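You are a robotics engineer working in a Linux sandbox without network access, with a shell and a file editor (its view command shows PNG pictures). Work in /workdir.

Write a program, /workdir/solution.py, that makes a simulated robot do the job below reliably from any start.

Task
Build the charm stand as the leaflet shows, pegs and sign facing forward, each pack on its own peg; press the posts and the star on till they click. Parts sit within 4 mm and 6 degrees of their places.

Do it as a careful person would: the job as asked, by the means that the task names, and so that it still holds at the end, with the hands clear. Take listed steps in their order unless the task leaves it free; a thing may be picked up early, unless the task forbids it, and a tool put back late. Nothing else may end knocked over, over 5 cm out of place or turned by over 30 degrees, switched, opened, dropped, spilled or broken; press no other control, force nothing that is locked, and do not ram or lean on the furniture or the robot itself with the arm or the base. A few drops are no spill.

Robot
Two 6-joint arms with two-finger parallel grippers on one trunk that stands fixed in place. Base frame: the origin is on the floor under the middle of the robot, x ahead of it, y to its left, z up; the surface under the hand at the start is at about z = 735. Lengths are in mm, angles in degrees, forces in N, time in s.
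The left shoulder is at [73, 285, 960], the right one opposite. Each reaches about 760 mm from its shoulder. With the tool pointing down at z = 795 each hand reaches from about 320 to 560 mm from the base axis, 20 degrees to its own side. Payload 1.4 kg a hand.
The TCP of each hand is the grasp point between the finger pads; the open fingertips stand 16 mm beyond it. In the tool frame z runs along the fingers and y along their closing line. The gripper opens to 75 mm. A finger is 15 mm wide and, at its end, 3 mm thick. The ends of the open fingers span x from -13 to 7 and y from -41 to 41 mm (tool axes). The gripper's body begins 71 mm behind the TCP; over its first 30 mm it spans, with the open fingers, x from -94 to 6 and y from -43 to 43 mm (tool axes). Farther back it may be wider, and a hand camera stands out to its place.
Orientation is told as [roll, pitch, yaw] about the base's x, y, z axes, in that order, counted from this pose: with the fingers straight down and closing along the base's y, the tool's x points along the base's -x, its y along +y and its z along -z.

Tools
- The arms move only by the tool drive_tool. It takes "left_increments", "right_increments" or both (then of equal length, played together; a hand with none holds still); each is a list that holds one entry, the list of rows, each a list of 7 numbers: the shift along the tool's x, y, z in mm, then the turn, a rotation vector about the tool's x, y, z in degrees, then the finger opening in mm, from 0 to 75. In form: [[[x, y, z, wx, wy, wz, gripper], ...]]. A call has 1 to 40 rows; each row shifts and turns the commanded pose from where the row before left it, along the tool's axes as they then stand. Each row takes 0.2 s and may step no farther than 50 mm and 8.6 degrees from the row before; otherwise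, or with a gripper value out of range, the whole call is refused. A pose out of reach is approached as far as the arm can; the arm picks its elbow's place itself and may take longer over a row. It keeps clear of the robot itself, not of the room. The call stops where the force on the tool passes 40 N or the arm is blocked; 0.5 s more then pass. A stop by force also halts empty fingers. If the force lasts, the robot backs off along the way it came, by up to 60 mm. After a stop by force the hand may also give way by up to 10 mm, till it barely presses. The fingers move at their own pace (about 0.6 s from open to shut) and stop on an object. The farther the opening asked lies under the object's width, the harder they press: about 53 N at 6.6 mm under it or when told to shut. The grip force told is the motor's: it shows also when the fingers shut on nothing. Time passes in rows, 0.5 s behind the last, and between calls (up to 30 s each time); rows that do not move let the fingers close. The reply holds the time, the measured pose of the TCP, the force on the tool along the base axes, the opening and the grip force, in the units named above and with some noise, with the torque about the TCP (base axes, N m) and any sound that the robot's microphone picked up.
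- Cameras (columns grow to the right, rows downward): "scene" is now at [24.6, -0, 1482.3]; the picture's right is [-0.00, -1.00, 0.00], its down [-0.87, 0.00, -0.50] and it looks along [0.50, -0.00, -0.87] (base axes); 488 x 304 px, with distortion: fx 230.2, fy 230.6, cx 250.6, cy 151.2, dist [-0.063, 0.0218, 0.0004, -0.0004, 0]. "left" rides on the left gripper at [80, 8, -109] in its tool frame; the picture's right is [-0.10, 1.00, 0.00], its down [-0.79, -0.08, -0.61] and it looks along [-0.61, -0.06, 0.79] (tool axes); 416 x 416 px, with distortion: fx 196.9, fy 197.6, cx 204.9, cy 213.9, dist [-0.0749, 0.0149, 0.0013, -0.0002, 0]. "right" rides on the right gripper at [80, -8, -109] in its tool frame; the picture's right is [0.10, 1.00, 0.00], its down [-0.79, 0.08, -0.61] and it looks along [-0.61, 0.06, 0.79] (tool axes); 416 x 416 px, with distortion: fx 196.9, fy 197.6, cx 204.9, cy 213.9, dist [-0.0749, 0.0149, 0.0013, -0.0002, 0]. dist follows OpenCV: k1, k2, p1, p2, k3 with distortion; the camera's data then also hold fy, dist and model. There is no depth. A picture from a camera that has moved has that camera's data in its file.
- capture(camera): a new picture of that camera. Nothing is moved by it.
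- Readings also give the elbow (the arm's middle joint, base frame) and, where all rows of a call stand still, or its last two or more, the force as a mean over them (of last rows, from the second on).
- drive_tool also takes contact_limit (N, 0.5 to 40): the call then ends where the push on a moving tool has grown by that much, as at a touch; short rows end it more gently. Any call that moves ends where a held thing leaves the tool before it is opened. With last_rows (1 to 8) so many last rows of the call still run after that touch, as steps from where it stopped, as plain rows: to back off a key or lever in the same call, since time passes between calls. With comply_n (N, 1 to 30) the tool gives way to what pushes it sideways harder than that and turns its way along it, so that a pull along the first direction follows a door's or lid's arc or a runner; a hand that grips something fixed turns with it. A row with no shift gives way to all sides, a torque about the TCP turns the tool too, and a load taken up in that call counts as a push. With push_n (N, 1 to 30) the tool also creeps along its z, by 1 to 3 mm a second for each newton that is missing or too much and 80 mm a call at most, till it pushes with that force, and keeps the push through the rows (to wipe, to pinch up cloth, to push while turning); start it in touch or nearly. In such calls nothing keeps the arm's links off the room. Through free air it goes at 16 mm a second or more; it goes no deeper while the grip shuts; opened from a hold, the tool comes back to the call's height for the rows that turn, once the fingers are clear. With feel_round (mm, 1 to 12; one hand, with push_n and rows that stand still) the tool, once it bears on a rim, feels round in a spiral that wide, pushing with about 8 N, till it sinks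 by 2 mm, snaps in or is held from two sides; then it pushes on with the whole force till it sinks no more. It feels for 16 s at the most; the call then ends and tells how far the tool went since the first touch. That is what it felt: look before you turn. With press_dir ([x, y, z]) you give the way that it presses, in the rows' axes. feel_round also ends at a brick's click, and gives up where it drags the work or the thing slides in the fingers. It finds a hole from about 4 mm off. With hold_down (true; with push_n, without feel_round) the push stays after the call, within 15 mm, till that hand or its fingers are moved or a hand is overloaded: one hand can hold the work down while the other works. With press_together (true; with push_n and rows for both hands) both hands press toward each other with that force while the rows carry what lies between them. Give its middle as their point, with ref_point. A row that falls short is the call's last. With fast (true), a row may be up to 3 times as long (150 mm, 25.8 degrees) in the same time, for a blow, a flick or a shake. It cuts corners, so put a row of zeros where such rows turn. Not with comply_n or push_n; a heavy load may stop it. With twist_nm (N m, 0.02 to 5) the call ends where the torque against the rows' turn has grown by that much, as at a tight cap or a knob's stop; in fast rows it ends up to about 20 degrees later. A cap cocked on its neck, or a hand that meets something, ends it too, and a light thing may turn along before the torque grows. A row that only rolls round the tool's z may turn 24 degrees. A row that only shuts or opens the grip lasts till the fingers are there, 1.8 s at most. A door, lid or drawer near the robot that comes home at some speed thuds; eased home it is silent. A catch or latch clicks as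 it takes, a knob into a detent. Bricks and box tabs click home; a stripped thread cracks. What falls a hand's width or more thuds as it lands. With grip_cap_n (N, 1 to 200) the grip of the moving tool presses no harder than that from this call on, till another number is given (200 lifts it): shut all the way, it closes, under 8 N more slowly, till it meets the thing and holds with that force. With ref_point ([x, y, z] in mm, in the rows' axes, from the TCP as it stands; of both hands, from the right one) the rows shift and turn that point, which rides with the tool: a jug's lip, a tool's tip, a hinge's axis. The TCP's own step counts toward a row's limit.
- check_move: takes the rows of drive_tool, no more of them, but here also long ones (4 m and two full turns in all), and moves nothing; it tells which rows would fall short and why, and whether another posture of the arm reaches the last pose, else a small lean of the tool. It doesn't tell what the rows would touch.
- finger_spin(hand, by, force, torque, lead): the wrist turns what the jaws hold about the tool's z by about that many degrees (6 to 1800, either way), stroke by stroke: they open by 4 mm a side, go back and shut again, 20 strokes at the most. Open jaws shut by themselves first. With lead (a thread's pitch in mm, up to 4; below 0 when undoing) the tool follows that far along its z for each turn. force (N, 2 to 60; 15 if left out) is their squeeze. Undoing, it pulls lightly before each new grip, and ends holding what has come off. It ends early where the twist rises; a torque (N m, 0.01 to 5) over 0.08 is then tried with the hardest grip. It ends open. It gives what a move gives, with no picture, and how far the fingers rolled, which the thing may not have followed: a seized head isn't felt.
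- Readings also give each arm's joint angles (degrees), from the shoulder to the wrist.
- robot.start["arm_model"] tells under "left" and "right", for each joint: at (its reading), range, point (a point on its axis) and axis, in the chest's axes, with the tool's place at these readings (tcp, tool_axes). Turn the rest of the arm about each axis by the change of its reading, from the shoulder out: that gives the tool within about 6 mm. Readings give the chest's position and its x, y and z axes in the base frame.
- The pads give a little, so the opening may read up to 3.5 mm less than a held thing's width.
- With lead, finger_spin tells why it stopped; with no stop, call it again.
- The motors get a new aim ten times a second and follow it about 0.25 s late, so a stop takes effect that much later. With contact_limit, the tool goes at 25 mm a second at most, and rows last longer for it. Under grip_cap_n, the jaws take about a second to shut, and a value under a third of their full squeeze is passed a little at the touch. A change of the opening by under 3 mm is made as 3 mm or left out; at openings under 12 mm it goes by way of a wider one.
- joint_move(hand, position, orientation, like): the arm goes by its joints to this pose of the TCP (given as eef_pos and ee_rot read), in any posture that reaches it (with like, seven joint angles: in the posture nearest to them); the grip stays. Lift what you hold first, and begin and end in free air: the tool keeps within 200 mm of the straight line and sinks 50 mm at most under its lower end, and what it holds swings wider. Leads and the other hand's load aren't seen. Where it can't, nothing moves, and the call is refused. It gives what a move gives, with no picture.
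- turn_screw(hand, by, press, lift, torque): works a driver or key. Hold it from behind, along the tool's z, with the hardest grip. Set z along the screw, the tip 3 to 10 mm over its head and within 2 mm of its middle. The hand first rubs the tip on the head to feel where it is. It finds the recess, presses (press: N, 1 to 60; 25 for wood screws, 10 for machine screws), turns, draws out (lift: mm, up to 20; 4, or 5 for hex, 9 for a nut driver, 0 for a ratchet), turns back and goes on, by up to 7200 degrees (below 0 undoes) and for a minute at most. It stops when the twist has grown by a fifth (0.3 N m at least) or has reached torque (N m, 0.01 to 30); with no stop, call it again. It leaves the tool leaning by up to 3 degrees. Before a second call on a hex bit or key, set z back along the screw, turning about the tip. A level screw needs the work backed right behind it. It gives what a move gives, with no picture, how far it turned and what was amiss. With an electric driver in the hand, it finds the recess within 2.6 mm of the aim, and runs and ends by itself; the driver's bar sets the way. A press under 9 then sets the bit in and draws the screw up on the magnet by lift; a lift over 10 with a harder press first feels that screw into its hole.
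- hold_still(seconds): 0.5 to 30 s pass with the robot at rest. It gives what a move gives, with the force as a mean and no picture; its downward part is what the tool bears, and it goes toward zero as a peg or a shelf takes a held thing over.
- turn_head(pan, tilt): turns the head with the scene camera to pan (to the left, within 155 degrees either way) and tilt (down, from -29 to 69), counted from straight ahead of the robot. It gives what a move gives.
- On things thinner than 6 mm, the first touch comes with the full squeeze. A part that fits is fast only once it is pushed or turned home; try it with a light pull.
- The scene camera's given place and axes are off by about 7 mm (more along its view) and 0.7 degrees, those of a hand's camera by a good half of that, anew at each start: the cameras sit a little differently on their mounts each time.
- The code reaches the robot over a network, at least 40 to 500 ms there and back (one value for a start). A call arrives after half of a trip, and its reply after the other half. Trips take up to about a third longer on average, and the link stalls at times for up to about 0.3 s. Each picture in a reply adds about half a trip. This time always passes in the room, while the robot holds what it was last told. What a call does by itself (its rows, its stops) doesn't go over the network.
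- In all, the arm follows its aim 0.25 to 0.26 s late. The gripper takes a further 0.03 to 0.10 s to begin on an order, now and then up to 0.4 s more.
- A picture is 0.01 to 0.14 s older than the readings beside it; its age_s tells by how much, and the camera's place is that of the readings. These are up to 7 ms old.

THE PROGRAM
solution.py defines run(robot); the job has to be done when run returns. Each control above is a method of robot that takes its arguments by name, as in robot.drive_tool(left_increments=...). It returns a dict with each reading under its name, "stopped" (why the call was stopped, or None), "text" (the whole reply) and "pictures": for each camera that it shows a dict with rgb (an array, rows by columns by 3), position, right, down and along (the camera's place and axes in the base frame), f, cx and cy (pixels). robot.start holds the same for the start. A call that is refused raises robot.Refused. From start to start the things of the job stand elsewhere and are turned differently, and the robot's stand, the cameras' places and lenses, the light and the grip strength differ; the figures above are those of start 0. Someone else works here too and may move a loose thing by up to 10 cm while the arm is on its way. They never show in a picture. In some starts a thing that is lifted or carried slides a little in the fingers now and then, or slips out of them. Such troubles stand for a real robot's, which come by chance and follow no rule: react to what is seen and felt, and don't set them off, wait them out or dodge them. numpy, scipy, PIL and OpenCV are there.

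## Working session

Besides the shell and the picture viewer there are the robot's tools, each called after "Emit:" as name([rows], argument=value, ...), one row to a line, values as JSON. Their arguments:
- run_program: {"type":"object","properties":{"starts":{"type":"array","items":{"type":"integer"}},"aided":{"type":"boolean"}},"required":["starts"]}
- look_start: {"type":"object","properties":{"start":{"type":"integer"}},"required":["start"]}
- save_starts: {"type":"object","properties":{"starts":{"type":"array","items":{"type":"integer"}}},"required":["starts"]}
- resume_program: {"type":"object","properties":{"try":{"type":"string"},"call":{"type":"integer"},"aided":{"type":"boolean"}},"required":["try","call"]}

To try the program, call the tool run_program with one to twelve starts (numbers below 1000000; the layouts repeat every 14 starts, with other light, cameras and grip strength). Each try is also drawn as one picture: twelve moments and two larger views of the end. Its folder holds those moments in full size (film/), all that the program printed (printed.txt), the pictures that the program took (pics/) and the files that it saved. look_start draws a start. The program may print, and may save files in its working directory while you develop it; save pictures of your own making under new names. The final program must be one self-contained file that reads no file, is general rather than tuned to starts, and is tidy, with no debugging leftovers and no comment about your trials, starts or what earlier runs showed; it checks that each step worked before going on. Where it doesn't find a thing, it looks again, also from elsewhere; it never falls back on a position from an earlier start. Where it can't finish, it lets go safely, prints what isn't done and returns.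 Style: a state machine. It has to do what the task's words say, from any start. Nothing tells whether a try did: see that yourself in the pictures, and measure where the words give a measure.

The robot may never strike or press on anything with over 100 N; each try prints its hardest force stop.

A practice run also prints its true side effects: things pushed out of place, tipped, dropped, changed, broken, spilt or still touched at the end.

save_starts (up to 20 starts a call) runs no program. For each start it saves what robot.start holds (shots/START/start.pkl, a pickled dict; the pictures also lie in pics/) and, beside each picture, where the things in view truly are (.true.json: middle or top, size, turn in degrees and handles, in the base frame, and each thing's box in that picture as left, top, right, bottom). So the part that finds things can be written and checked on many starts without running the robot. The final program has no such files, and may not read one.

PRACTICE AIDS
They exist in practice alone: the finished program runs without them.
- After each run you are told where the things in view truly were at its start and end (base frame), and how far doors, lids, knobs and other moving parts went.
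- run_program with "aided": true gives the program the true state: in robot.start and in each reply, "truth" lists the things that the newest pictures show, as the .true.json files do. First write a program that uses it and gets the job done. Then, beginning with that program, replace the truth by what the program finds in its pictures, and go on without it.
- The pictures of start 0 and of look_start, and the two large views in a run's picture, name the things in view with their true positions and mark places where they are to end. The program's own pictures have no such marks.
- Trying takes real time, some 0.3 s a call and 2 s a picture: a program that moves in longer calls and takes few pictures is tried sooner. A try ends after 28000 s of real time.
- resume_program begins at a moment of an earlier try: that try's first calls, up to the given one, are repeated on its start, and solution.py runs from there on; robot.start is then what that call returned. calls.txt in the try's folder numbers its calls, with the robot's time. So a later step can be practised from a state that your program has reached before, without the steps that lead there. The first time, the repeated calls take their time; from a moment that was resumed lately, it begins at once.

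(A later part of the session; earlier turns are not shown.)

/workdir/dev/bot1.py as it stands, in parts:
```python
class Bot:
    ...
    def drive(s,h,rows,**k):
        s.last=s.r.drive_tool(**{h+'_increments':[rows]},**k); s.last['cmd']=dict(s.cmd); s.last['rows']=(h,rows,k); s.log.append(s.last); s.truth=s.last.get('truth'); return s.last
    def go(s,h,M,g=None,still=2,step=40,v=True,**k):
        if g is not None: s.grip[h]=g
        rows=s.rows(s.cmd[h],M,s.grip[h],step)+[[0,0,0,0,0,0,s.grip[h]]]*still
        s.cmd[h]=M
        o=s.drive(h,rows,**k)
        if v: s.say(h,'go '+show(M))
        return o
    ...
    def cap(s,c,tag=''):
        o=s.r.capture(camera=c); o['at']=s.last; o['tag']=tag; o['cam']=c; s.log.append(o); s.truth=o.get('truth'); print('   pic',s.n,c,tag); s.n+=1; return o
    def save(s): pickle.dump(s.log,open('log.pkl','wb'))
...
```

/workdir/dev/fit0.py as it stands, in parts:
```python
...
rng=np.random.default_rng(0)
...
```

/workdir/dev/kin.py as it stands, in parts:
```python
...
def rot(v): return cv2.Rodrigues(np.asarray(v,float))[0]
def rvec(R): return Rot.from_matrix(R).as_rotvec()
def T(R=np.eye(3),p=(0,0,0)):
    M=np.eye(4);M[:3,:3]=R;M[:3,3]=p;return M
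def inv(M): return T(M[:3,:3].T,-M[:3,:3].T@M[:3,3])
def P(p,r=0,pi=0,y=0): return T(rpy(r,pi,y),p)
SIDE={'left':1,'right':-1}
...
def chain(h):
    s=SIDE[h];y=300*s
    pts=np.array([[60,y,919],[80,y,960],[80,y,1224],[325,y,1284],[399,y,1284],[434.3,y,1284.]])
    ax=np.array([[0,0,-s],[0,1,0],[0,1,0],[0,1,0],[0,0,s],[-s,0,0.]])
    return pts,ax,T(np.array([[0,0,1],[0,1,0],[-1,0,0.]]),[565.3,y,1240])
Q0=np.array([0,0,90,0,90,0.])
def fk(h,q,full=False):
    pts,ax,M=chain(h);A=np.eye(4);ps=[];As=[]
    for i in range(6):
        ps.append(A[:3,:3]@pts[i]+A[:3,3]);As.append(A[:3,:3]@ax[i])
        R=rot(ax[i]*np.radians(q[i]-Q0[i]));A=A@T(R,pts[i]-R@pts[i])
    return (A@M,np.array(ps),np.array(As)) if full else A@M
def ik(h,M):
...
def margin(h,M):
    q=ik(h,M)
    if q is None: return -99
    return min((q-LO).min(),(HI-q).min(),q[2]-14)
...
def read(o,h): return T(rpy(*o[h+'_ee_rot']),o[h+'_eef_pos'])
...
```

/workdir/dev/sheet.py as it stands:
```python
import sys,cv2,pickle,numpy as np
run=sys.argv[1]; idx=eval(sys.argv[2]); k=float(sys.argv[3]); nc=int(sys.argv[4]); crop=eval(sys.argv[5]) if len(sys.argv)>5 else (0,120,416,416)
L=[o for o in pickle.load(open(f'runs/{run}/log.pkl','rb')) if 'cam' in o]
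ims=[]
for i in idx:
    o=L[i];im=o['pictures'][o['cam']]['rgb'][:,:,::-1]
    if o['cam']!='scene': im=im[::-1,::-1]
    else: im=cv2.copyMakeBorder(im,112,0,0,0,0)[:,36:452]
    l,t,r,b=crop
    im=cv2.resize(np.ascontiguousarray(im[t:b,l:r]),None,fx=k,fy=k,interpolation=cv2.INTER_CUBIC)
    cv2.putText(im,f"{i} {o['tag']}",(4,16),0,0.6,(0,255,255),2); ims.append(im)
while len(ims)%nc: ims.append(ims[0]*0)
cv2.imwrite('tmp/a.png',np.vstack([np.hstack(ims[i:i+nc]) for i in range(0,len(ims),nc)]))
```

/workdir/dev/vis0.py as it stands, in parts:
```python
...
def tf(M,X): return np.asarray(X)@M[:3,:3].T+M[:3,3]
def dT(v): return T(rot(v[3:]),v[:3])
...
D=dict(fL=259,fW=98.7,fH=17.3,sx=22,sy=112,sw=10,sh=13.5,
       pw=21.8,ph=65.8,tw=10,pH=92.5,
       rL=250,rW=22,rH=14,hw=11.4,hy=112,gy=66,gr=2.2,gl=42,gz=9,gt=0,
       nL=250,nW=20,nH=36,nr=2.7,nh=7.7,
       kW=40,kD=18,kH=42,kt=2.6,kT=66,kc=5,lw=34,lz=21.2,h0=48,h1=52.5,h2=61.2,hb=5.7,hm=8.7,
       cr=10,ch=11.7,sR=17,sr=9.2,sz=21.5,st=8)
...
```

```bash
cd /workdir; cat > dev/errfit.py <<'E'
import sys;sys.path.insert(0,'/workdir/dev')
from vis0 import *
MASS=[(1,1.24,[80,0,1092]),(2,.85,[200,0,1278]),(3,.46,[385,0,1290]),(4,.35,[410,0,1288]),(5,.65,[485,0,1280])]
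def grav(h,q):
    pts,ax,M=chain(h);A=np.eye(4);ps=[];As=[];Fr=[]
    for i in range(6):
        ps.append(A[:3,:3]@pts[i]+A[:3,3]);As.append(A[:3,:3]@ax[i])
        R=rot(ax[i]*np.radians(q[i]-Q0[i]));A=A@T(R,pts[i]-R@pts[i]);Fr.append(A)
    tau=np.zeros(6)
    for k,m,c in MASS:
        c=tf(Fr[k],np.array(c)+[0,300*SIDE[h],0])
        for i in range(k+1): tau[i]+=As[i]@np.cross(c-ps[i],[0,0,-9.81*m])/1000
    return tau
def feats(o,mode):
    h=o['h'];M,ps,As=fk(h,o['q'],True);Tc=o['given'];R=Tc[:3,:3]
    J=np.r_[R.T@np.cross(As,Tc[:3,3]-ps).T,R.T@As.T]*np.pi/180
    tau=grav(h,o['q']);dq=ik(h,o['cmd'])-o['q'];mount=np.diag([1,1,1]+[np.pi/180]*3)
    F=[J,mount];names=['o%d'%i for i in range(1,7)]+['mx','my','mz','ma','mb','mc'];sig=[3]*6+[4]*3+[.5]*3
    if 'g' in mode: F.append((J*tau)[:,1:]);names+=['g%d'%i for i in range(2,7)];sig+=[.3,.3,1,3,3]
    if 's' in mode: F.append((J*np.tanh(tau/.05))[:,4:]);names+=['s5','s6'];sig+=[1,1]
    if 'd' in mode: F.append(J*np.sign(dq));names+=['d%d'%i for i in range(1,7)];sig+=[1]*6
    if 'l' in mode: F.append(J*(o['q']-[0,20,90,45,90,0])/57.3);names+=['l%d'%i for i in range(1,7)];sig+=[1]*6
    if 'b' in mode:
        F.append(np.c_[np.r_[R.T,np.zeros((3,3))],np.r_[R.T@np.cross(np.eye(3),Tc[:3,3]-ps[0]).T,R.T][:,:2]*np.pi/180]);names+=['bx','by','bz','ba','bb'];sig+=[3,3,3,1,1]
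    return np.hstack(F),names,np.array(sig),J,tau,dq
def fit(data,mode,v=True):
    A=[];y=[];W=[]
    for o in data:
        F,names,sig,*_=feats(o,mode);d=inv(o['given'])@o['true'];A.append(F);y.append(np.r_[d[:3,3],rvec(d[:3,:3])]);W.append(np.linalg.inv(o['C']*2+np.diag([.2]*3+[.001]*3)**2))
    w=np.ones(len(A));A=np.array(A);y=np.array(y);W=np.array(W);x=np.zeros(len(sig))
    for it in range(6):
        H=np.einsum('n,nia,nij,njb->ab',w,A,W,A)+np.diag(1/sig**2)
        # nonlinear correction
        r=[]
        for o,F,yy in zip(data,A,y):
            _,_,_,J,_,_=feats(o,'');lin=F@x;m=F[:,6:12]@x[6:12];bb=F[:,-5:]@x[-5:] if 'b' in mode else 0*m;dq=np.linalg.solve(J,lin-m-bb)
            pred=fk(o['h'],o['q']+dq)@inv(fk(o['h'],o['q']))@o['given']@dT(m+bb);d=inv(pred)@o['true'];r.append(np.r_[d[:3,3],rvec(d[:3,:3])])
        r=np.array(r);chi=np.einsum('ni,nij,nj->n',r,W,r)
        if it>1: w=1/(1+chi/(3*np.median(chi)))
        x=x+np.linalg.solve(H,np.einsum('n,nia,nij,nj->a',w,A,W,r)-x/sig**2)
    if v: print('  ',mode.ljust(5),'chi med %.1f'%np.median(chi),'pos',np.median(abs(r[:,:3]),0)*1.48,'rot',np.degrees(np.median(abs(r[:,3:]),0))*1.48)
    if v>1: print('       ',' '.join('%s=%.2f'%z for z in zip(names,x)))
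    return r,x
if __name__=='__main__':
  for st in [0,3,13]:
    out,objs=pickle.load(open(f'/workdir/tmp/cal{st}.pkl','rb'))
    for h in SIDE:
        data=[o for o in out if o['h']==h];print(st,h,'meas sd',np.sqrt(np.median([np.diag(o['C']) for o in data],0))*[1,1,1,57,57,57])
        for mode in ['','g','gs','gd','gl','gb','gsdlb']: fit(data,mode,2 if mode in('g','gsdlb') else 1)
E
python3 dev/errfit.py
```

```text
0 left meas sd [0.44 0.46 0.25 0.08 0.05 0.05]
         chi med 73.1 pos [3.46 3.85 1.67] rot [0.44 0.29 0.4 ]
   g     chi med 40.0 pos [3.14 2.6  1.31] rot [0.37 0.14 0.4 ]
        o1=0.76 o2=-2.09 o3=0.93 o4=-2.38 o5=1.57 o6=0.86 mx=-0.64 my=-0.34 mz=0.33 ma=-0.21 mb=0.54 mc=0.11 g2=0.13 g3=0.17 g4=-0.06 g5=0.64 g6=0.76
   gs    chi med 39.0 pos [3.13 2.53 1.33] rot [0.35 0.16 0.4 ]
   gd    chi med 43.9 pos [3.32 2.58 1.44] rot [0.37 0.16 0.39]
   gl    chi med 35.9 pos [2.84 2.14 0.92] rot [0.36 0.33 0.34]
   gb    chi med 5.5 pos [0.62 0.67 0.46] rot [0.13 0.12 0.06]
   gsdlb chi med 3.0 pos [0.42 0.58 0.37] rot [0.08 0.07 0.05]
        o1=0.45 o2=-0.09 o3=0.53 o4=-2.60 o5=1.48 o6=0.88 mx=1.41 my=0.07 mz=4.46 ma=0.19 mb=0.21 mc=0.02 g2=0.11 g3=0.00 g4=0.42 g5=0.18 g6=-0.11 s5=0.05 s6=-0.24 d1=-0.01 d2=-0.03 d3=-0.01 d4=-0.02 d5=-0.09 d6=-0.02 l1=0.10 l2=-0.43 l3=0.03 l4=0.07 l5=-0.16 l6=-0.06 bx=-8.31 by=1.33 bz=0.81 ba=-0.12 bb=-1.16
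0 right meas sd [0.4  0.4  0.19 0.07 0.05 0.04]
         chi med 556.5 pos [9.1  8.58 2.85] rot [0.58 0.31 0.67]
   g     chi med 323.3 pos [7.89 6.   3.05] rot [0.78 0.31 0.41]
        o1=0.93 o2=-6.25 o3=6.64 o4=-6.63 o5=-1.06 o6=2.48 mx=-0.89 my=-0.56 mz=-15.41 ma=-0.51 mb=0.72 mc=-1.48 g2=0.37 g3=-0.36 g4=-0.25 g5=2.74 g6=3.52
   gs    chi med 311.6 pos [7.96 5.9  3.22] rot [0.73 0.3  0.36]
   gd    chi med 296.1 pos [6.92 4.66 2.87] rot [0.71 0.45 0.36]
   gl    chi med 169.0 pos [5.64 4.64 2.4 ] rot [0.61 0.77 0.42]
   gb    chi med 8.3 pos [0.4  0.26 0.39] rot [0.07 0.15 0.07]
   gsdlb chi med 4.7 pos [0.35 0.34 0.32] rot [0.06 0.08 0.06]
        o1=0.07 o2=0.18 o3=0.16 o4=-5.64 o5=-1.32 o6=0.31 mx=1.18 my=-2.73 mz=-7.07 ma=-0.37 mb=-0.03 mc=-0.08 g2=0.05 g3=-0.02 g4=0.30 g5=-2.38 g6=0.13 s5=0.02 s6=0.29 d1=-0.00 d2=-0.03 d3=-0.00 d4=-0.02 d5=-0.11 d6=-0.04 l1=0.09 l2=0.15 l3=0.07 l4=-0.03 l5=-1.70 l6=0.03 bx=-22.62 by=-1.94 bz=5.13 ba=-0.23 bb=-0.86
3 left meas sd [0.42 0.51 0.22 0.08 0.05 0.04]
         chi med 21.2 pos [0.96 1.42 0.71] rot [0.18 0.16 0.11]
   g     chi med 14.7 pos [0.82 1.25 0.58] rot [0.21 0.11 0.11]
        o1=-0.12 o2=-0.01 o3=-0.86 o4=0.56 o5=0.39 o6=1.67 mx=-1.85 my=-5.56 mz=1.97 ma=-0.19 mb=0.09 mc=0.05 g2=0.01 g3=0.12 g4=0.45 g5=0.88 g6=2.24
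   gs    chi med 16.0 pos [0.74 1.23 0.52] rot [0.17 0.13 0.12]
   gd    chi med 12.0 pos [0.75 1.34 0.7 ] rot [0.18 0.08 0.12]
   gl    chi med 15.2 pos [0.81 1.21 0.5 ] rot [0.2  0.08 0.13]
   gb    chi med 8.5 pos [0.57 0.8  0.51] rot [0.14 0.14 0.08]
   gsdlb chi med 5.3 pos [0.38 0.74 0.5 ] rot [0.11 0.12 0.06]
        o1=0.08 o2=-0.72 o3=0.15 o4=0.44 o5=0.30 o6=1.97 mx=-2.00 my=-4.58 mz=1.64 ma=0.06 mb=0.06 mc=0.05 g2=0.13 g3=-0.04 g4=0.39 g5=1.46 g6=-0.03 s5=0.05 s6=-0.08 d1=-0.02 d2=-0.03 d3=-0.00 d4=-0.01 d5=-0.08 d6=-0.06 l1=0.03 l2=-0.57 l3=0.12 l4=0.17 l5=0.55 l6=-0.06 bx=1.67 by=1.71 bz=-2.08 ba=-0.05 bb=-0.58
3 right meas sd [0.36 0.42 0.18 0.07 0.05 0.04]
         chi med 35.1 pos [0.56 1.57 0.59] rot [0.39 0.16 0.21]
   g     chi med 22.1 pos [0.53 1.27 0.62] rot [0.19 0.13 0.22]
        o1=-0.43 o2=-0.74 o3=0.12 o4=-0.24 o5=-1.42 o6=-3.37 mx=2.67 my=0.07 mz=-4.57 ma=-0.53 mb=0.03 mc=-0.20 g2=0.06 g3=0.02 g4=0.43 g5=0.39 g6=3.87
   gs    chi med 22.7 pos [0.45 1.21 0.63] rot [0.19 0.18 0.19]
   gd    chi med 20.5 pos [0.49 1.38 0.54] rot [0.24 0.1  0.23]
   gl    chi med 22.7 pos [0.5  1.42 0.53] rot [0.21 0.13 0.21]
   gb    chi med 9.5 pos [0.48 0.82 0.48] rot [0.12 0.16 0.08]
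   gsdlb chi med 5.7 pos [0.48 0.73 0.35] rot [0.07 0.09 0.07]
        o1=-0.34 o2=-0.41 o3=1.07 o4=-0.41 o5=-1.53 o6=-3.19 mx=2.19 my=0.35 mz=-4.67 ma=-0.48 mb=0.11 mc=-0.15 g2=0.09 g3=-0.13 g4=0.56 g5=-1.71 g6=0.12 s5=0.04 s6=0.27 d1=-0.04 d2=-0.03 d3=-0.01 d4=-0.03 d5=-0.12 d6=-0.06 l1=0.06 l2=-0.31 l3=0.16 l4=0.27 l5=-1.18 l6=0.06 bx=1.38 by=-0.35 bz=-0.71 ba=-0.05 bb=-0.87
13 left meas sd [0.43 0.49 0.23 0.08 0.05 0.04]
         chi med 95.3 pos [1.05 2.5  2.03] rot [0.32 0.22 0.2 ]
   g     chi med 46.1 pos [1.23 2.03 1.33] rot [0.29 0.16 0.3 ]
        o1=-0.49 o2=1.93 o3=-2.95 o4=2.40 o5=0.36 o6=-0.20 mx=1.31 my=0.17 mz=6.97 ma=-0.42 mb=0.04 mc=0.31 g2=-0.08 g3=0.26 g4=1.01 g5=0.29 g6=1.97
   gs    chi med 50.9 pos [1.26 1.95 1.35] rot [0.31 0.15 0.32]
   gd    chi med 50.9 pos [1.48 1.96 1.28] rot [0.29 0.17 0.25]
   gl    chi med 46.0 pos [1.08 2.28 0.92] rot [0.33 0.23 0.31]
   gb    chi med 10.8 pos [0.77 0.51 0.55] rot [0.11 0.17 0.13]
   gsdlb chi med 6.8 pos [0.79 0.67 0.48] rot [0.12 0.08 0.1 ]
        o1=0.16 o2=0.12 o3=1.03 o4=1.74 o5=0.22 o6=0.24 mx=0.15 my=0.61 mz=4.49 ma=-0.19 mb=0.21 mc=0.09 g2=0.07 g3=-0.02 g4=0.56 g5=1.81 g6=-0.01 s5=0.06 s6=-0.01 d1=0.02 d2=-0.07 d3=-0.03 d4=-0.02 d5=-0.07 d6=-0.08 l1=0.07 l2=-0.28 l3=-0.25 l4=-0.07 l5=0.54 l6=-0.00 bx=11.49 by=0.90 bz=-1.50 ba=-0.26 bb=-1.23
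13 right meas sd [0.42 0.38 0.19 0.07 0.06 0.05]
         chi med 101.8 pos [4.19 3.78 1.1 ] rot [0.5  0.23 0.47]
   g     chi med 61.1 pos [2.47 2.3  1.31] rot [0.43 0.21 0.31]
        o1=-0.12 o2=-3.26 o3=2.82 o4=-2.94 o5=-0.94 o6=1.52 mx=0.26 my=3.02 mz=3.52 ma=-0.29 mb=-0.08 mc=-0.04 g2=0.20 g3=-0.11 g4=0.32 g5=0.79 g6=3.47
   gs    chi med 63.0 pos [2.56 2.3  1.29] rot [0.43 0.21 0.28]
   gd    chi med 45.7 pos [2.04 2.32 0.97] rot [0.5  0.3  0.27]
   gl    chi med 50.2 pos [2.   2.01 0.9 ] rot [0.44 0.42 0.26]
   gb    chi med 7.2 pos [0.41 0.28 0.45] rot [0.07 0.16 0.07]
   gsdlb chi med 4.4 pos [0.38 0.29 0.34] rot [0.06 0.06 0.07]
        o1=-0.31 o2=0.26 o3=1.28 o4=-2.98 o5=-1.18 o6=1.45 mx=-0.41 my=3.10 mz=5.81 ma=-0.30 mb=0.06 mc=0.14 g2=0.05 g3=-0.08 g4=0.49 g5=-2.62 g6=0.11 s5=0.02 s6=0.24 d1=-0.01 d2=-0.03 d3=-0.01 d4=-0.00 d5=-0.15 d6=-0.06 l1=0.02 l2=-0.17 l3=-0.07 l4=0.07 l5=-1.67 l6=0.10 bx=-7.04 by=-1.09 bz=1.62 ba=-0.13 bb=-1.33
```

```bash
cd /workdir
cat dev/kin.py dev/bot1.py > solution.py; cat >> solution.py <<'E'
def run(robot):
    import sys;sys.stdout=open('out.txt','w')
    b=Bot(robot);rng=np.random.default_rng(3)
    b.go('left',P([230,480,960],0,0,0),v=False)
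    h='right';M=P([455,-100,900],0,-50,0);b.go(h,M);q0=ik(h,M)
    def jgo(qs,tag):
        rows=[]
        for q in qs:
            M=fk(h,q);rows+=b.rows(b.cmd[h],M,75);b.cmd[h]=M
        o=b.drive(h,rows)
        print(tag,'%.1f'%o['time'],'cmd',qs[-1]-q0,'meas',ik(h,read(o,h))-q0,'pos',read(o,h)[:3,3]-fk(h,q0)[:3,3],o[h+'_wrist_force'])
    sg=np.array([1,1,-1,1,1,1.])
    for a in list(np.arange(0,2,.25))+list(np.arange(2,-2,-.25))+list(np.arange(-2,0.1,.25)): jgo([q0+a*sg],'ramp')
    for i in range(3): jgo([q0,q0,q0],'still')
    for amp in [2,1.5,2,1.5]:
        jgo([q0+3*rng.normal(size=6)],'kick')
        jgo([q0+sg*amp*(-1)**k*(1-k/10) for k in range(11)],'dither')
    for amp in [2,1.5,2]:
        jgo([q0+3*rng.normal(size=6)],'kick')
        jgo([q0+sg*amp*(-1)**(k//2)*(1-(k//2)/8) for k in range(17)],'dither2')
    for i in range(4):
        jgo([q0+3*rng.normal(size=6)],'kick');jgo([q0],'back');jgo([q0],'still');jgo([q0],'still')
    b.go('right',P([400,-200,1000],0,-50,0))
    b.go('left',P([470,60,960],0,-45,0))
    for p,pi,yw,g in [([430,-100,1040],50,75,75),([430,-100,1040],50,75,0),([400,-130,1060],50,70,75),([470,-90,1030],50,90,75),([500,-80,1030],50,100,40)]:
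        M=P(p,0,-pi,yw)
        print(margin('right',M))
        if margin('right',M)>2: b.go('left',b.cmd['left'],g,still=5);b.go('right',M);b.cap('right')
    b.cap('scene')
    for g in [0,20,40,75]:
        b.go('left',b.cmd['left'],g,still=5);b.cap('left')
    b.save();sys.stdout.flush()
E
```

```text
(no output)
```

Emit:
run_program(starts=[0])

```text
start 0: the program ran to its end; ended at 126 s after 91 calls; force stops 0; side effects: none; picture: runs/006_start0/film.png
truly, at the start (base frame, mm): peg rail middle [325.0, 214.0, 742.0], turned -68.0 degrees; red bear pack middle [459.0, -271.0, 768.0], turned -91.0 degrees; yellow bear pack middle [305.0, -247.0, 768.0], turned -98.0 degrees; blue bear pack middle [512.0, -401.0, 768.0], turned -89.0 degrees; peg rail middle [497.0, 219.0, 742.0], turned -83.0 degrees; pink heart pack middle [346.0, -306.0, 768.0], turned -122.0 degrees; purple heart pack middle [409.0, -320.0, 768.0], turned -82.0 degrees; green heart pack middle [283.0, -402.0, 768.0], turned -86.0 degrees; header sign middle [626.0, 154.0, 757.0], turned -98.0 degrees; square post middle [616.0, -239.0, 782.0], turned -112.0 degrees; square post middle [550.0, -289.0, 782.0], turned -54.0 degrees; square post middle [683.0, -296.0, 782.0], turned -125.0 degrees; square post middle [593.0, -505.0, 782.0], turned -97.0 degrees; star topper middle [552.0, -218.0, 754.0], turned -63.0 degrees; stand foot middle [433.0, -100.0, 751.0], turned -90.0 degrees
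truly, at the end (base frame, mm): peg rail middle [325.0, 214.0, 742.0], turned -68.0 degrees; red bear pack middle [459.0, -271.0, 768.0], turned -91.0 degrees; yellow bear pack middle [305.0, -247.0, 768.0], turned -98.0 degrees; blue bear pack middle [512.0, -401.0, 768.0], turned -89.0 degrees; peg rail middle [497.0, 219.0, 742.0], turned -83.0 degrees; pink heart pack middle [346.0, -306.0, 768.0], turned -122.0 degrees; purple heart pack middle [409.0, -320.0, 768.0], turned -82.0 degrees; green heart pack middle [283.0, -402.0, 768.0], turned -86.0 degrees; header sign middle [626.0, 154.0, 757.0], turned -98.0 degrees; square post middle [616.0, -239.0, 782.0], turned -112.0 degrees; square post middle [550.0, -289.0, 782.0], turned -54.0 degrees; square post middle [683.0, -296.0, 782.0], turned -125.0 degrees; square post middle [593.0, -505.0, 782.0], turned -97.0 degrees; star topper middle [552.0, -218.0, 754.0], turned -63.0 degrees; stand foot middle [433.0, -100.0, 751.0], turned -90.0 degrees; leaflet middle [801.0, -30.0, 868.0], turned -92.0 degrees
```

```bash
cd /workdir; cut -c1-175 runs/006_start0/out.txt | sed 's/  */ /g'; python3 dev/sheet.py 006_start0 "range(9)" 1.4 3 "(0,60,416,416)"
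```

```text
 6.2 r go [ 455. -100. 900.] [ 0. -50. 0.] err [-2.8 -0.9 0.5] dq [-0.2 -0.5 -0.1 1.2 -0.7 -0.3] F [-0.83, -0.35, 0.13] w 75.0 0.0 
ramp 7.2 cmd [0. 0. 0. 0. 0. 0.] meas [-0.15 -0.46 0.01 0.96 -0.71 -0.27] pos [-2.5 -0.9 0.6] [-0.5, -0.6, 0.8]
ramp 8.1 cmd [ 0.25 0.25 -0.25 0.25 0.25 0.25] meas [-0. -0.27 -0.11 1.06 -0.6 -0.24] pos [-2.8 -0.1 -0.2] [-1.5, -1.6, 0.4]
ramp 9.2 cmd [ 0.5 0.5 -0.5 0.5 0.5 0.5] meas [ 0.4 0.18 -0.23 0.94 -0.14 0.12] pos [-3.3 2. -2.2] [-1.1, -1.9, 0.2]
ramp 10.1 cmd [ 0.75 0.75 -0.75 0.75 0.75 0.75] meas [ 0.69 0.49 -0.49 0.91 0.37 0.45] pos [-2.8 3.6 -2.4] [-1.6, -0.7, -0.2]
ramp 11.1 cmd [ 1. 1. -1. 1. 1. 1.] meas [ 0.82 0.57 -0.45 0.82 0.44 0.61] pos [-3.2 4.4 -3. ] [-1.8, -0.6, 0.1]
ramp 12.1 cmd [ 1.25 1.25 -1.25 1.25 1.25 1.25] meas [ 1.06 0.9 -1.01 0.87 0.55 0.81] pos [-1.8 7.4 -2. ] [-1.6, -1.8, 0.0]
ramp 13.0 cmd [ 1.5 1.5 -1.5 1.5 1.5 1.5] meas [ 1.28 1.18 -1.23 0.99 0.66 1.04] pos [-2.1 9.1 -2.9] [-1.7, -1.4, -0.5]
ramp 13.9 cmd [ 1.75 1.75 -1.75 1.75 1.75 1.75] meas [ 1.52 1.37 -1.29 0.94 0.83 1.23] pos [-2.6 10.6 -3.7] [-1.5, -2.2, -0.1]
ramp 14.9 cmd [ 2. 2. -2. 2. 2. 2.] meas [ 1.91 1.76 -1.76 1.26 1.52 1.52] pos [-2.4 12.3 -3.9] [-1.3, -2.5, -0.8]
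ramp 15.9 cmd [ 1.75 1.75 -1.75 1.75 1.75 1.75] meas [ 1.78 1.82 -1.91 1.44 1.46 1.55] pos [-1.9 11.7 -3.9] [0.3, 0.7, 0.1]
ramp 16.8 cmd [ 1.5 1.5 -1.5 1.5 1.5 1.5] meas [ 1.62 1.73 -1.78 1.31 1.53 1.54] pos [-1.4 10.3 -3.7] [0.8, 0.4, -0.5]
ramp 17.8 cmd [ 1.25 1.25 -1.25 1.25 1.25 1.25] meas [ 1.33 1.48 -1.28 1.36 1.38 1.47] pos [-2.6 7.1 -5.1] [1.3, 1.9, 0.0]
ramp 18.7 cmd [ 1. 1. -1. 1. 1. 1.] meas [ 1.13 1.32 -1.24 1.25 1.42 1.5 ] pos [-1.6 5.8 -3.9] [1.3, 0.4, -1.0]
ramp 19.6 cmd [ 0.75 0.75 -0.75 0.75 0.75 0.75] meas [ 0.9 1.09 -1.27 1.47 1.36 1.34] pos [-1.1 4.1 -2.6] [0.8, 2.1, -0.3]
ramp 20.6 cmd [ 0.5 0.5 -0.5 0.5 0.5 0.5] meas [ 0.73 1.1 -1.29 1.43 1.24 1.2 ] pos [-0.4 3.3 -2.5] [1.1, 1.4, -0.7]
ramp 21.6 cmd [ 0.25 0.25 -0.25 0.25 0.25 0.25] meas [ 0.41 0.53 -0.45 0.97 0.89 1.05] pos [-1.7 0.5 -2.7] [1.7, 2.2, -0.9]
ramp 22.5 cmd [0. 0. 0. 0. 0. 0.] meas [ 0.23 0.35 -0.29 0.82 0.8 0.85] pos [-1.3 -0.8 -2.1] [1.7, 1.5, -0.2]
ramp 23.5 cmd [-0.25 -0.25 0.25 -0.25 -0.25 -0.25] meas [-0.29 0.02 0.02 0.57 0.01 0.21] pos [-0.7 -3. -1.6] [1.7, 1.5, 0.2]
ramp 24.4 cmd [-0.5 -0.5 0.5 -0.5 -0.5 -0.5] meas [-0.53 -0.35 0.12 0.5 -0.19 -0.04] pos [ 0. -4.3 0.5] [1.0, 1.0, 0.5]
ramp 25.4 cmd [-0.75 -0.75 0.75 -0.75 -0.75 -0.75] meas [-0.62 -0.4 0.29 0.36 -0.23 -0.16] pos [-0.1 -5.1 0.1] [1.1, 1.3, 0.8]
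ramp 26.3 cmd [-1. -1. 1. -1. -1. -1.] meas [-0.98 -0.7 0.54 0.37 -0.57 -0.28] pos [-0.1 -7.4 0.5] [1.1, 0.4, 0.9]
ramp 27.2 cmd [-1.25 -1.25 1.25 -1.25 -1.25 -1.25] meas [-1.09 -0.96 1.01 -0.35 -0.62 -0.44] pos [ 0.3 -8.1 1.1] [2.3, 1.4, 0.0]
ramp 28.2 cmd [-1.5 -1.5 1.5 -1.5 -1.5 -1.5] meas [-1.32 -1.35 1.12 -0.62 -0.78 -0.63] pos [ 1.5 -9. 3.8] [1.9, 0.8, -0.5]
ramp 29.3 cmd [-1.75 -1.75 1.75 -1.75 -1.75 -1.75] meas [-1.69 -1.64 1.61 -0.94 -1.34 -1.56] pos [ 1.1 -11.5 3.3] [2.5, 1.8, 1.0]
ramp 30.2 cmd [-2. -2. 2. -2. -2. -2.] meas [-1.92 -1.67 1.58 -0.95 -1.5 -1.48] pos [ 1.9 -12.5 3.6] [1.4, 1.8, -1.5]
ramp 31.2 cmd [-1.75 -1.75 1.75 -1.75 -1.75 -1.75] meas [-1.79 -1.64 1.7 -1.09 -1.47 -1.45] pos [ 1.3 -11.7 3. ] [0.7, 1.0, 0.6]
ramp 32.1 cmd [-1.5 -1.5 1.5 -1.5 -1.5 -1.5] meas [-1.57 -1.61 1.68 -1.1 -1.46 -1.44] pos [ 0.7 -10.2 2.9] [0.3, 0.0, 0.3]
ramp 33.1 cmd [-1.25 -1.25 1.25 -1.25 -1.25 -1.25] meas [-1.33 -1.64 1.7 -1.11 -1.5 -1.48] pos [-0.2 -8.5 3. ] [-0.1, -1.1, 0.5]
ramp 34.0 cmd [-1. -1. 1. -1. -1. -1.] meas [-0.99 -1.11 0.87 -0.97 -1.32 -1.21] pos [ 1.8 -4.5 4.1] [-0.8, -1.8, -0.2]
ramp 35.0 cmd [-0.75 -0.75 0.75 -0.75 -0.75 -0.75] meas [-0.92 -0.9 0.9 -1.1 -1.36 -1.25] pos [ 1.6 -3.9 2.7] [-1.4, -1.3, 0.3]
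ramp 35.9 cmd [-0.5 -0.5 0.5 -0.5 -0.5 -0.5] meas [-0.79 -0.88 0.89 -1.07 -1.26 -1.15] pos [ 1.2 -3.2 2.6] [-0.4, -1.1, 0.3]
ramp 37.0 cmd [-0.25 -0.25 0.25 -0.25 -0.25 -0.25] meas [-0.22 -0.27 0.41 -0.98 -0.26 -0.57] pos [ 1.6 -0.5 1.6] [-1.6, -1.9, -0.5]
ramp 38.0 cmd [0. 0. 0. 0. 0. 0.] meas [-0.22 -0.25 0.24 -0.79 -0.42 -0.49] pos [1.7 0.1 1.9] [-1.4, -2.3, -0.1]
still 39.4 cmd [0. 0. 0. 0. 0. 0.] meas [-0.22 -0.23 0.19 -0.76 -0.42 -0.48] pos [1.8 0.2 2. ] [-1.9, -1.4, -0.7]
still 40.7 cmd [0. 0. 0. 0. 0. 0.] meas [-0.21 -0.23 0.17 -0.73 -0.41 -0.47] pos [1.8 0.3 2.1] [-1.2, -0.9, -0.7]
still 42.0 cmd [0. 0. 0. 0. 0. 0.] meas [-0.21 -0.21 0.14 -0.73 -0.41 -0.48] pos [1.9 0.3 2.1] [-2.3, -0.7, 0.1]
kick 43.2 cmd [ 6.12 -7.67 1.25 -1.7 -1.36 -0.65] meas [ 6.1 -7.14 0.91 -1.08 -1.06 -0.47] pos [-22.3 45.3 48.7] [0.0, 1.4, -0.7]
dither 46.4 cmd [0. 0. 0. 0. 0. 0.] meas [-0.06 0.03 0.21 0.02 0.04 -0.12] pos [-0.8 -1.3 -1.5] [1.6, 1.1, 1.0]
kick 47.5 cmd [-6.06 -0.7 -2.6 9.97 0.68 -1.06] meas [-6.06 -0.26 -2.32 8.08 0.48 -0.57] pos [ 6. -51.6 -1.2] [0.4, 0.4, -1.7]
dither 50.6 cmd [0. 0. 0. 0. 0. 0.] meas [ 0.03 0.15 0.1 0.3 0.13 -0. ] pos [-1.4 -1.1 -2.3] [0.1, 0.8, -0.9]
kick 51.8 cmd [-0.84 -2. -3.17 -1.17 1.45 -0.72] meas [-0.86 -1.78 -2.89 -0.86 0.76 -0.47] pos [19.7 2.2 34.5] [0.0, -0.3, -1.0]
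dither 55.0 cmd [0. 0. 0. 0. 0. 0.] meas [-0. -0.05 0.14 0.33 0.13 -0.01] pos [-1.4 -1.4 -1.2] [1.6, -0.2, -0.9]
kick 55.9 cmd [ 2.87 -0.6 0.07 4.64 1.64 -1.52] meas [ 2.78 -0.55 0.53 2.8 0.97 -0.98] pos [-18.6 8.5 -4.8] [1.4, 1.8, -0.8]
dither 58.9 cmd [0. 0. 0. 0. 0. 0.] meas [-0.09 0.07 0.27 -0.08 0.29 -0.01] pos [-0.5 -2.1 -1.8] [0.6, 0.4, 0.5]
kick 60.2 cmd [-0.55 1.62 5.81 -0.81 -0.73 3.01] meas [-0.56 1.26 5.91 -0.44 -0.36 2.29] pos [-27.6 -20.5 -42.8] [-1.0, 0.6, 0.9]
dither2 64.6 cmd [0. 0. 0. 0. 0. 0.] meas [-0.09 0.11 0.3 0.02 0.14 -0. ] pos [-1.1 -2. -2.6] [1.4, 1.7, 0.4]
kick 65.5 cmd [-2.66 -0.88 2.65 1.74 0.27 2.01] meas [-2.4 -0.53 2.31 1.23 0.42 1.54] pos [ -5.7 -25.4 -12.7] [1.9, 0.2, -0.5]
dither2 69.7 cmd [0. 0. 0. 0. 0. 0.] meas [-0.03 0.09 0.01 0.03 0.03 0.04] pos [-0.1 -0.4 -0.8] [0.1, -0.7, 0.3]
kick 70.8 cmd [-8.48 3.06 -2.88 -5.01 0.83 2.1 ] meas [-8.49 2.41 -2.34 -3.93 0.65 1.47] pos [ 46.7 -51.2 6.7] [-1.8, -0.3, -0.2]
dither2 75.4 cmd [0. 0. 0. 0. 0. 0.] meas [ 0.24 -0.01 0.42 -0.22 0.14 -0.09] pos [-2. 0.3 -1.9] [0.6, -0.1, -1.3]
kick 76.5 cmd [-1.33 -3.23 0.08 -0.16 4.22 2.24] meas [-1.06 -3.34 0.5 -0.45 3.85 1.76] pos [ 8.3 -15.5 25.2] [1.3, 0.0, -0.4]
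back 77.5 cmd [0. 0. 0. 0. 0. 0.] meas [ 0.21 -0.33 0.19 -0.21 1.27 0.87] pos [ 0.5 -1.3 2.6] [0.2, 0.4, 0.8]
still 78.4 cmd [0. 0. 0. 0. 0. 0.] meas [ 0.22 -0.32 0.27 -0.24 0.64 0.52] pos [-0.4 -0. 1.7] [-0.2, -0.4, 1.6]
still 79.4 cmd [0. 0. 0. 0. 0. 0.] meas [ 0.19 -0.36 0.35 -0.33 0.55 0.42] pos [-0.5 -0.1 1.6] [1.2, 0.3, 0.8]
kick 80.4 cmd [ 0.58 3.33 -0.62 -2.78 1.75 1.75] meas [ 0.69 3.02 -0.12 -2.22 1.36 1.39] pos [ 2.7 4.8 -15.4] [-0.7, -0.9, 1.4]
back 81.3 cmd [0. 0. 0. 0. 0. 0.] meas [ 0.21 0.4 0.07 -1.44 0.99 0.83] pos [3.6 1.7 0.8] [0.1, 1.4, -0.1]
still 82.3 cmd [0. 0. 0. 0. 0. 0.] meas [-0.01 0.13 0.16 -0.87 0.32 0.32] pos [1.9 0.4 0.3] [0.7, 1.7, -1.5]
still 83.2 cmd [0. 0. 0. 0. 0. 0.] meas [-0.02 0.12 0.18 -0.87 0.31 0.31] pos [1.9 0.3 0.3] [0.3, 0.8, -0.6]
kick 84.4 cmd [-0.64 -2.35 0.69 -7.48 2.07 1.47] meas [-0.72 -2.23 0.68 -6.39 1.72 0.87] pos [19.5 1.2 29.8] [2.1, 1.0, 0.3]
back 85.5 cmd [0. 0. 0. 0. 0. 0.] meas [-0.4 -0.27 0.21 -1.2 0.41 0.2 ] pos [ 4.4 -2. 3.8] [-1.1, -0.5, 1.1]
still 86.5 cmd [0. 0. 0. 0. 0. 0.] meas [-0.42 -0.23 0.2 -0.87 0.16 0.04] pos [ 3.3 -2.2 2.6] [-0.6, -0.8, 0.7]
still 87.4 cmd [0. 0. 0. 0. 0. 0.] meas [-0.42 -0.23 0.2 -0.87 0.16 0.04] pos [ 3.3 -2.2 2.6] [-1.1, -1.0, 0.7]
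kick 88.4 cmd [-4.92 0.18 -2.89 2.27 -6.1 -2.74] meas [-5.11 0.24 -2.85 1.13 -4.99 -2.12] pos [ 22.1 -18.4 10.4] [-1.9, -0.8, -0.5]
back 89.3 cmd [0. 0. 0. 0. 0. 0.] meas [-0.41 -0.07 -0.39 0.99 -1.67 -0.76] pos [-1.2 0.4 -0.5] [-0.5, -0.2, 1.1]
still 90.3 cmd [0. 0. 0. 0. 0. 0.] meas [-0.18 -0. -0.43 0.77 -0.54 -0.43] pos [-0.1 -0.3 0.5] [0.4, 0.0, 1.2]
still 91.2 cmd [0. 0. 0. 0. 0. 0.] meas [-0.2 -0. -0.4 0.74 -0.55 -0.44] pos [-0.1 -0.4 0.4] [0.3, -0.3, 1.3]
 93.2 r go [ 400. -200. 1000.] [ 0. -50. 0.] err [ 1.5 0.2 -3.1] dq [ 0.2 0.2 0.8 -1.4 0.5 0.6] F [-0.25, -0.35, -0.53] w 75.0 0.2 
 96.9 l go [470. 60. 960.] [ 0. -45. 0.] err [-4.3 1.1 -0.1] dq [ 0. -0.4 0.2 0.9 -0.7 -0.6] F [-1.61, 1.01, -0.85] w 75.0 0.0 
38.48882053237406
 98.9 l go [470. 60. 960.] [ 0. -45. 0.] err [-3.9 0.7 -0.4] dq [ 0. -0.2 0.1 0.9 -0.6 -0.5] F [-1.83, 1.55, -0.47] w 75.0 0.0 
 102.2 r go [ 430. -100. 1040.] [ -0. -50. 75.] err [ 1. -0.1 0.6] dq [-0. -0.5 0.6 -1.1 0.3 0.6] F [-1.96, 0.12, -1.19] w 75.0 0.1 
 pic 0 right 
38.48882053237406
 105.2 l go [470. 60. 960.] [ 0. -45. 0.] err [-2.4 -0.2 0.4] dq [ 0. -0.1 -0. 0.6 -0.4 -0.3] F [-1.31, 1.15, -0.43] w 0.0 41.5 
 106.5 r go [ 430. -100. 1040.] [ -0. -50. 75.] err [ 1.4 -0.3 0.9] dq [-0. -0.3 0.3 -0.8 0.3 0.6] F [-1.86, -0.04, -1.25] w 75.0 0.0 
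 pic 1 right 
36.800071706125436
 109.4 l go [470. 60. 960.] [ 0. -45. 0.] err [-2.3 0.1 0.3] dq [ 0. -0.1 -0. 0.5 -0.4 -0.3] F [0.14, -0.08, 0.55] w 75.0 0.1 
 111.0 r go [ 400. -130. 1060.] [ 0. -50. 70.] err [2.6 1.8 1.2] dq [-0.1 0.3 -0.2 -0.6 -0.5 -0.3] F [1.56, 0.12, 0.68] w 75.0 0.1 
 pic 2 right 
16.360097863227764
 113.3 l go [470. 60. 960.] [ 0. -45. 0.] err [-2.5 -0.3 0.2] dq [ 0.1 -0.1 -0. 0.5 -0.4 -0.3] F [-0.4, 0.64, 0.11] w 75.0 0.0 
 115.0 r go [ 470. -90. 1030.] [ 0. -50. 90.] err [ 3. -1.9 1.5] dq [-0.1 -0.4 0.3 -0.9 0.6 0.6] F [0.19, 0.03, -0.29] w 75.0 0.1 
 pic 3 right 
-99
 pic 4 scene 
 118.1 l go [470. 60. 960.] [ 0. -45. 0.] err [-2.3 -0.2 0.4] dq [ 0. -0.1 -0. 0.5 -0.3 -0.3] F [-0.2, 0.51, -0.05] w 0.0 38.6 
 pic 5 left 
 120.6 l go [470. 60. 960.] [ 0. -45. 0.] err [-2.4 -0.5 0.1] dq [ 0.1 -0.1 -0. 0.5 -0.3 -0.3] F [-0.82, 0.44, 0.26] w 20.0 0.0 
 pic 6 left 
 123.1 l go [470. 60. 960.] [ 0. -45. 0.] err [-2.2 -0.1 0.3] dq [ 0. -0.1 -0. 0.5 -0.3 -0.3] F [-0.22, 0.21, 0.12] w 40.0 0.0 
 pic 7 left 
 125.6 l go [470. 60. 960.] [ 0. -45. 0.] err [-2.3 -0.5 0. ] dq [ 0.1 -0.1 -0.1 0.5 -0.3 -0.3] F [-0.55, 0.61, 0.07] w 75.0 0.1 
 pic 8 left 
```

View /workdir/tmp/a.png

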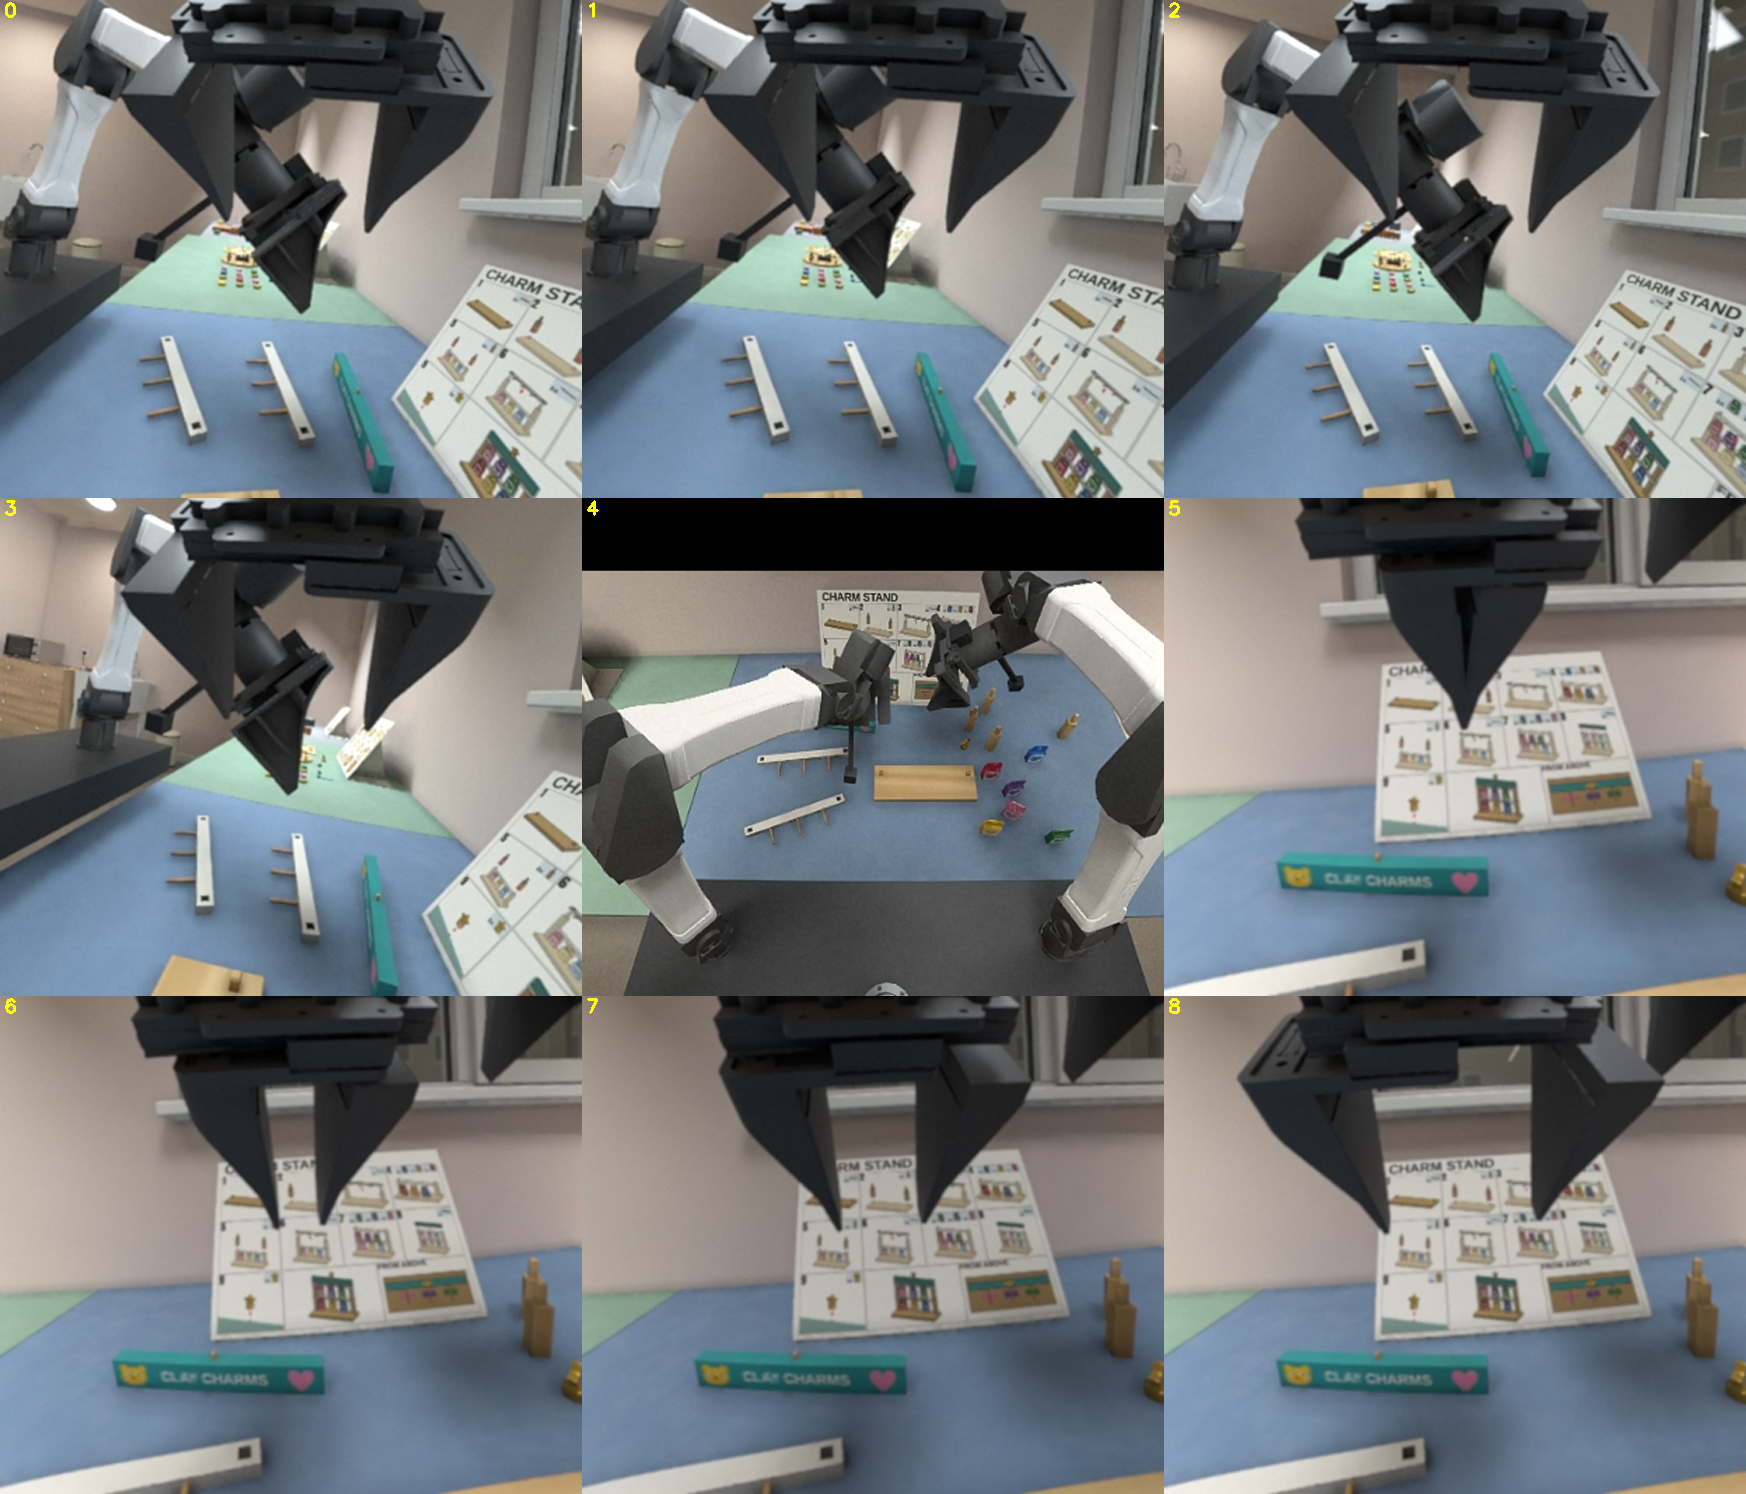

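```bash
cd /workdir; cat > tmp/t.py <<'E'
import sys;sys.path.insert(0,'dev')
from kin import *
for run in ['006_start0','005_start0','005_start3','005_start13']:
  for h in SIDE:
    X=[];Y=[]
    for o in pickle.load(open(f'runs/{run}/log.pkl','rb')):
        if 'rows' not in o or o['rows'][0]!=h: continue
        q=ik(h,read(o,h));qc=ik(h,o['cmd'][h])
        if q is None or qc is None: continue
        M,ps,As=fk(h,q,True);F=np.array(o.get(h+'_mean force',o[h+'_wrist_force']));Tq=np.array(o[h+'_ft_torque'])
        tau=np.cross(As,(M[:3,3]-ps)/1000)@F+As@Tq
        X.append(np.radians(q-qc));Y.append(tau)
    X=np.array(X);Y=np.array(Y)
    if len(X)>20: print(run,h,len(X),'Kp',(X*Y).sum(0)/(X*X).sum(0),'corr',np.array([np.corrcoef(X[:,i],Y[:,i])[0,1] for i in range(6)]),'|dq|',np.degrees(np.median(abs(X),0)),np.degrees(X.mean(0)))
E
python3 tmp/t.py; python3 dev/sheet.py 006_start0 "[0,3,1,8]" 4 2 "(70,110,310,310)"
```

```text
006_start0 right 72 Kp [27.77  4.17 44.67 -8.24 -5.8   5.44] corr [ 0.3   0.08  0.5  -0.37 -0.47  0.7 ] |dq| [0.13 0.25 0.24 0.73 0.42 0.46] [-0.03 -0.04  0.07 -0.03  0.    0.04]
005_start0 left 33 Kp [ -9.33 -18.9   30.61 -16.     4.42   3.35] corr [-0.22 -0.37  0.35 -0.36  0.56  0.51] |dq| [0.12 0.28 0.31 0.63 0.46 0.52] [ 0.07 -0.16  0.28 -0.28  0.06  0.1 ]
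005_start0 right 33 Kp [-1.15 -5.4   6.27 -7.75  3.1   4.63] corr [-0.05 -0.17  0.21 -0.33  0.37  0.7 ] |dq| [0.12 0.25 0.2  0.32 0.39 0.45] [-0.01 -0.01 -0.09  0.12  0.02  0.1 ]
005_start3 left 33 Kp [ -5.04 -12.95  15.98 -11.55   2.62   3.88] corr [-0.05 -0.34  0.19 -0.24  0.38  0.62] |dq| [0.09 0.26 0.27 0.5  0.44 0.59] [ 0.07 -0.09  0.19 -0.19  0.03  0.08]
005_start3 right 33 Kp [  0.07   6.04 -10.26   0.44   4.33   3.6 ] corr [-0.01 -0.    0.09 -0.23  0.53  0.69] |dq| [0.13 0.27 0.26 0.39 0.47 0.51] [ 0.02  0.18 -0.36  0.24 -0.01  0.14]
005_start13 left 33 Kp [ 12.27 -10.    23.03 -17.8    2.79   4.39] corr [ 0.21 -0.1   0.18 -0.39  0.39  0.76] |dq| [0.08 0.23 0.27 0.52 0.48 0.51] [ 0.07 -0.13  0.33 -0.32  0.11  0.16]
005_start13 right 33 Kp [  2.46  11.52 -13.39  -1.8    1.89   3.88] corr [ 0.04  0.14  0.05 -0.27  0.37  0.7 ] |dq| [0.09 0.17 0.28 0.28 0.48 0.52] [-0.01  0.15 -0.25  0.19  0.    0.13]
```

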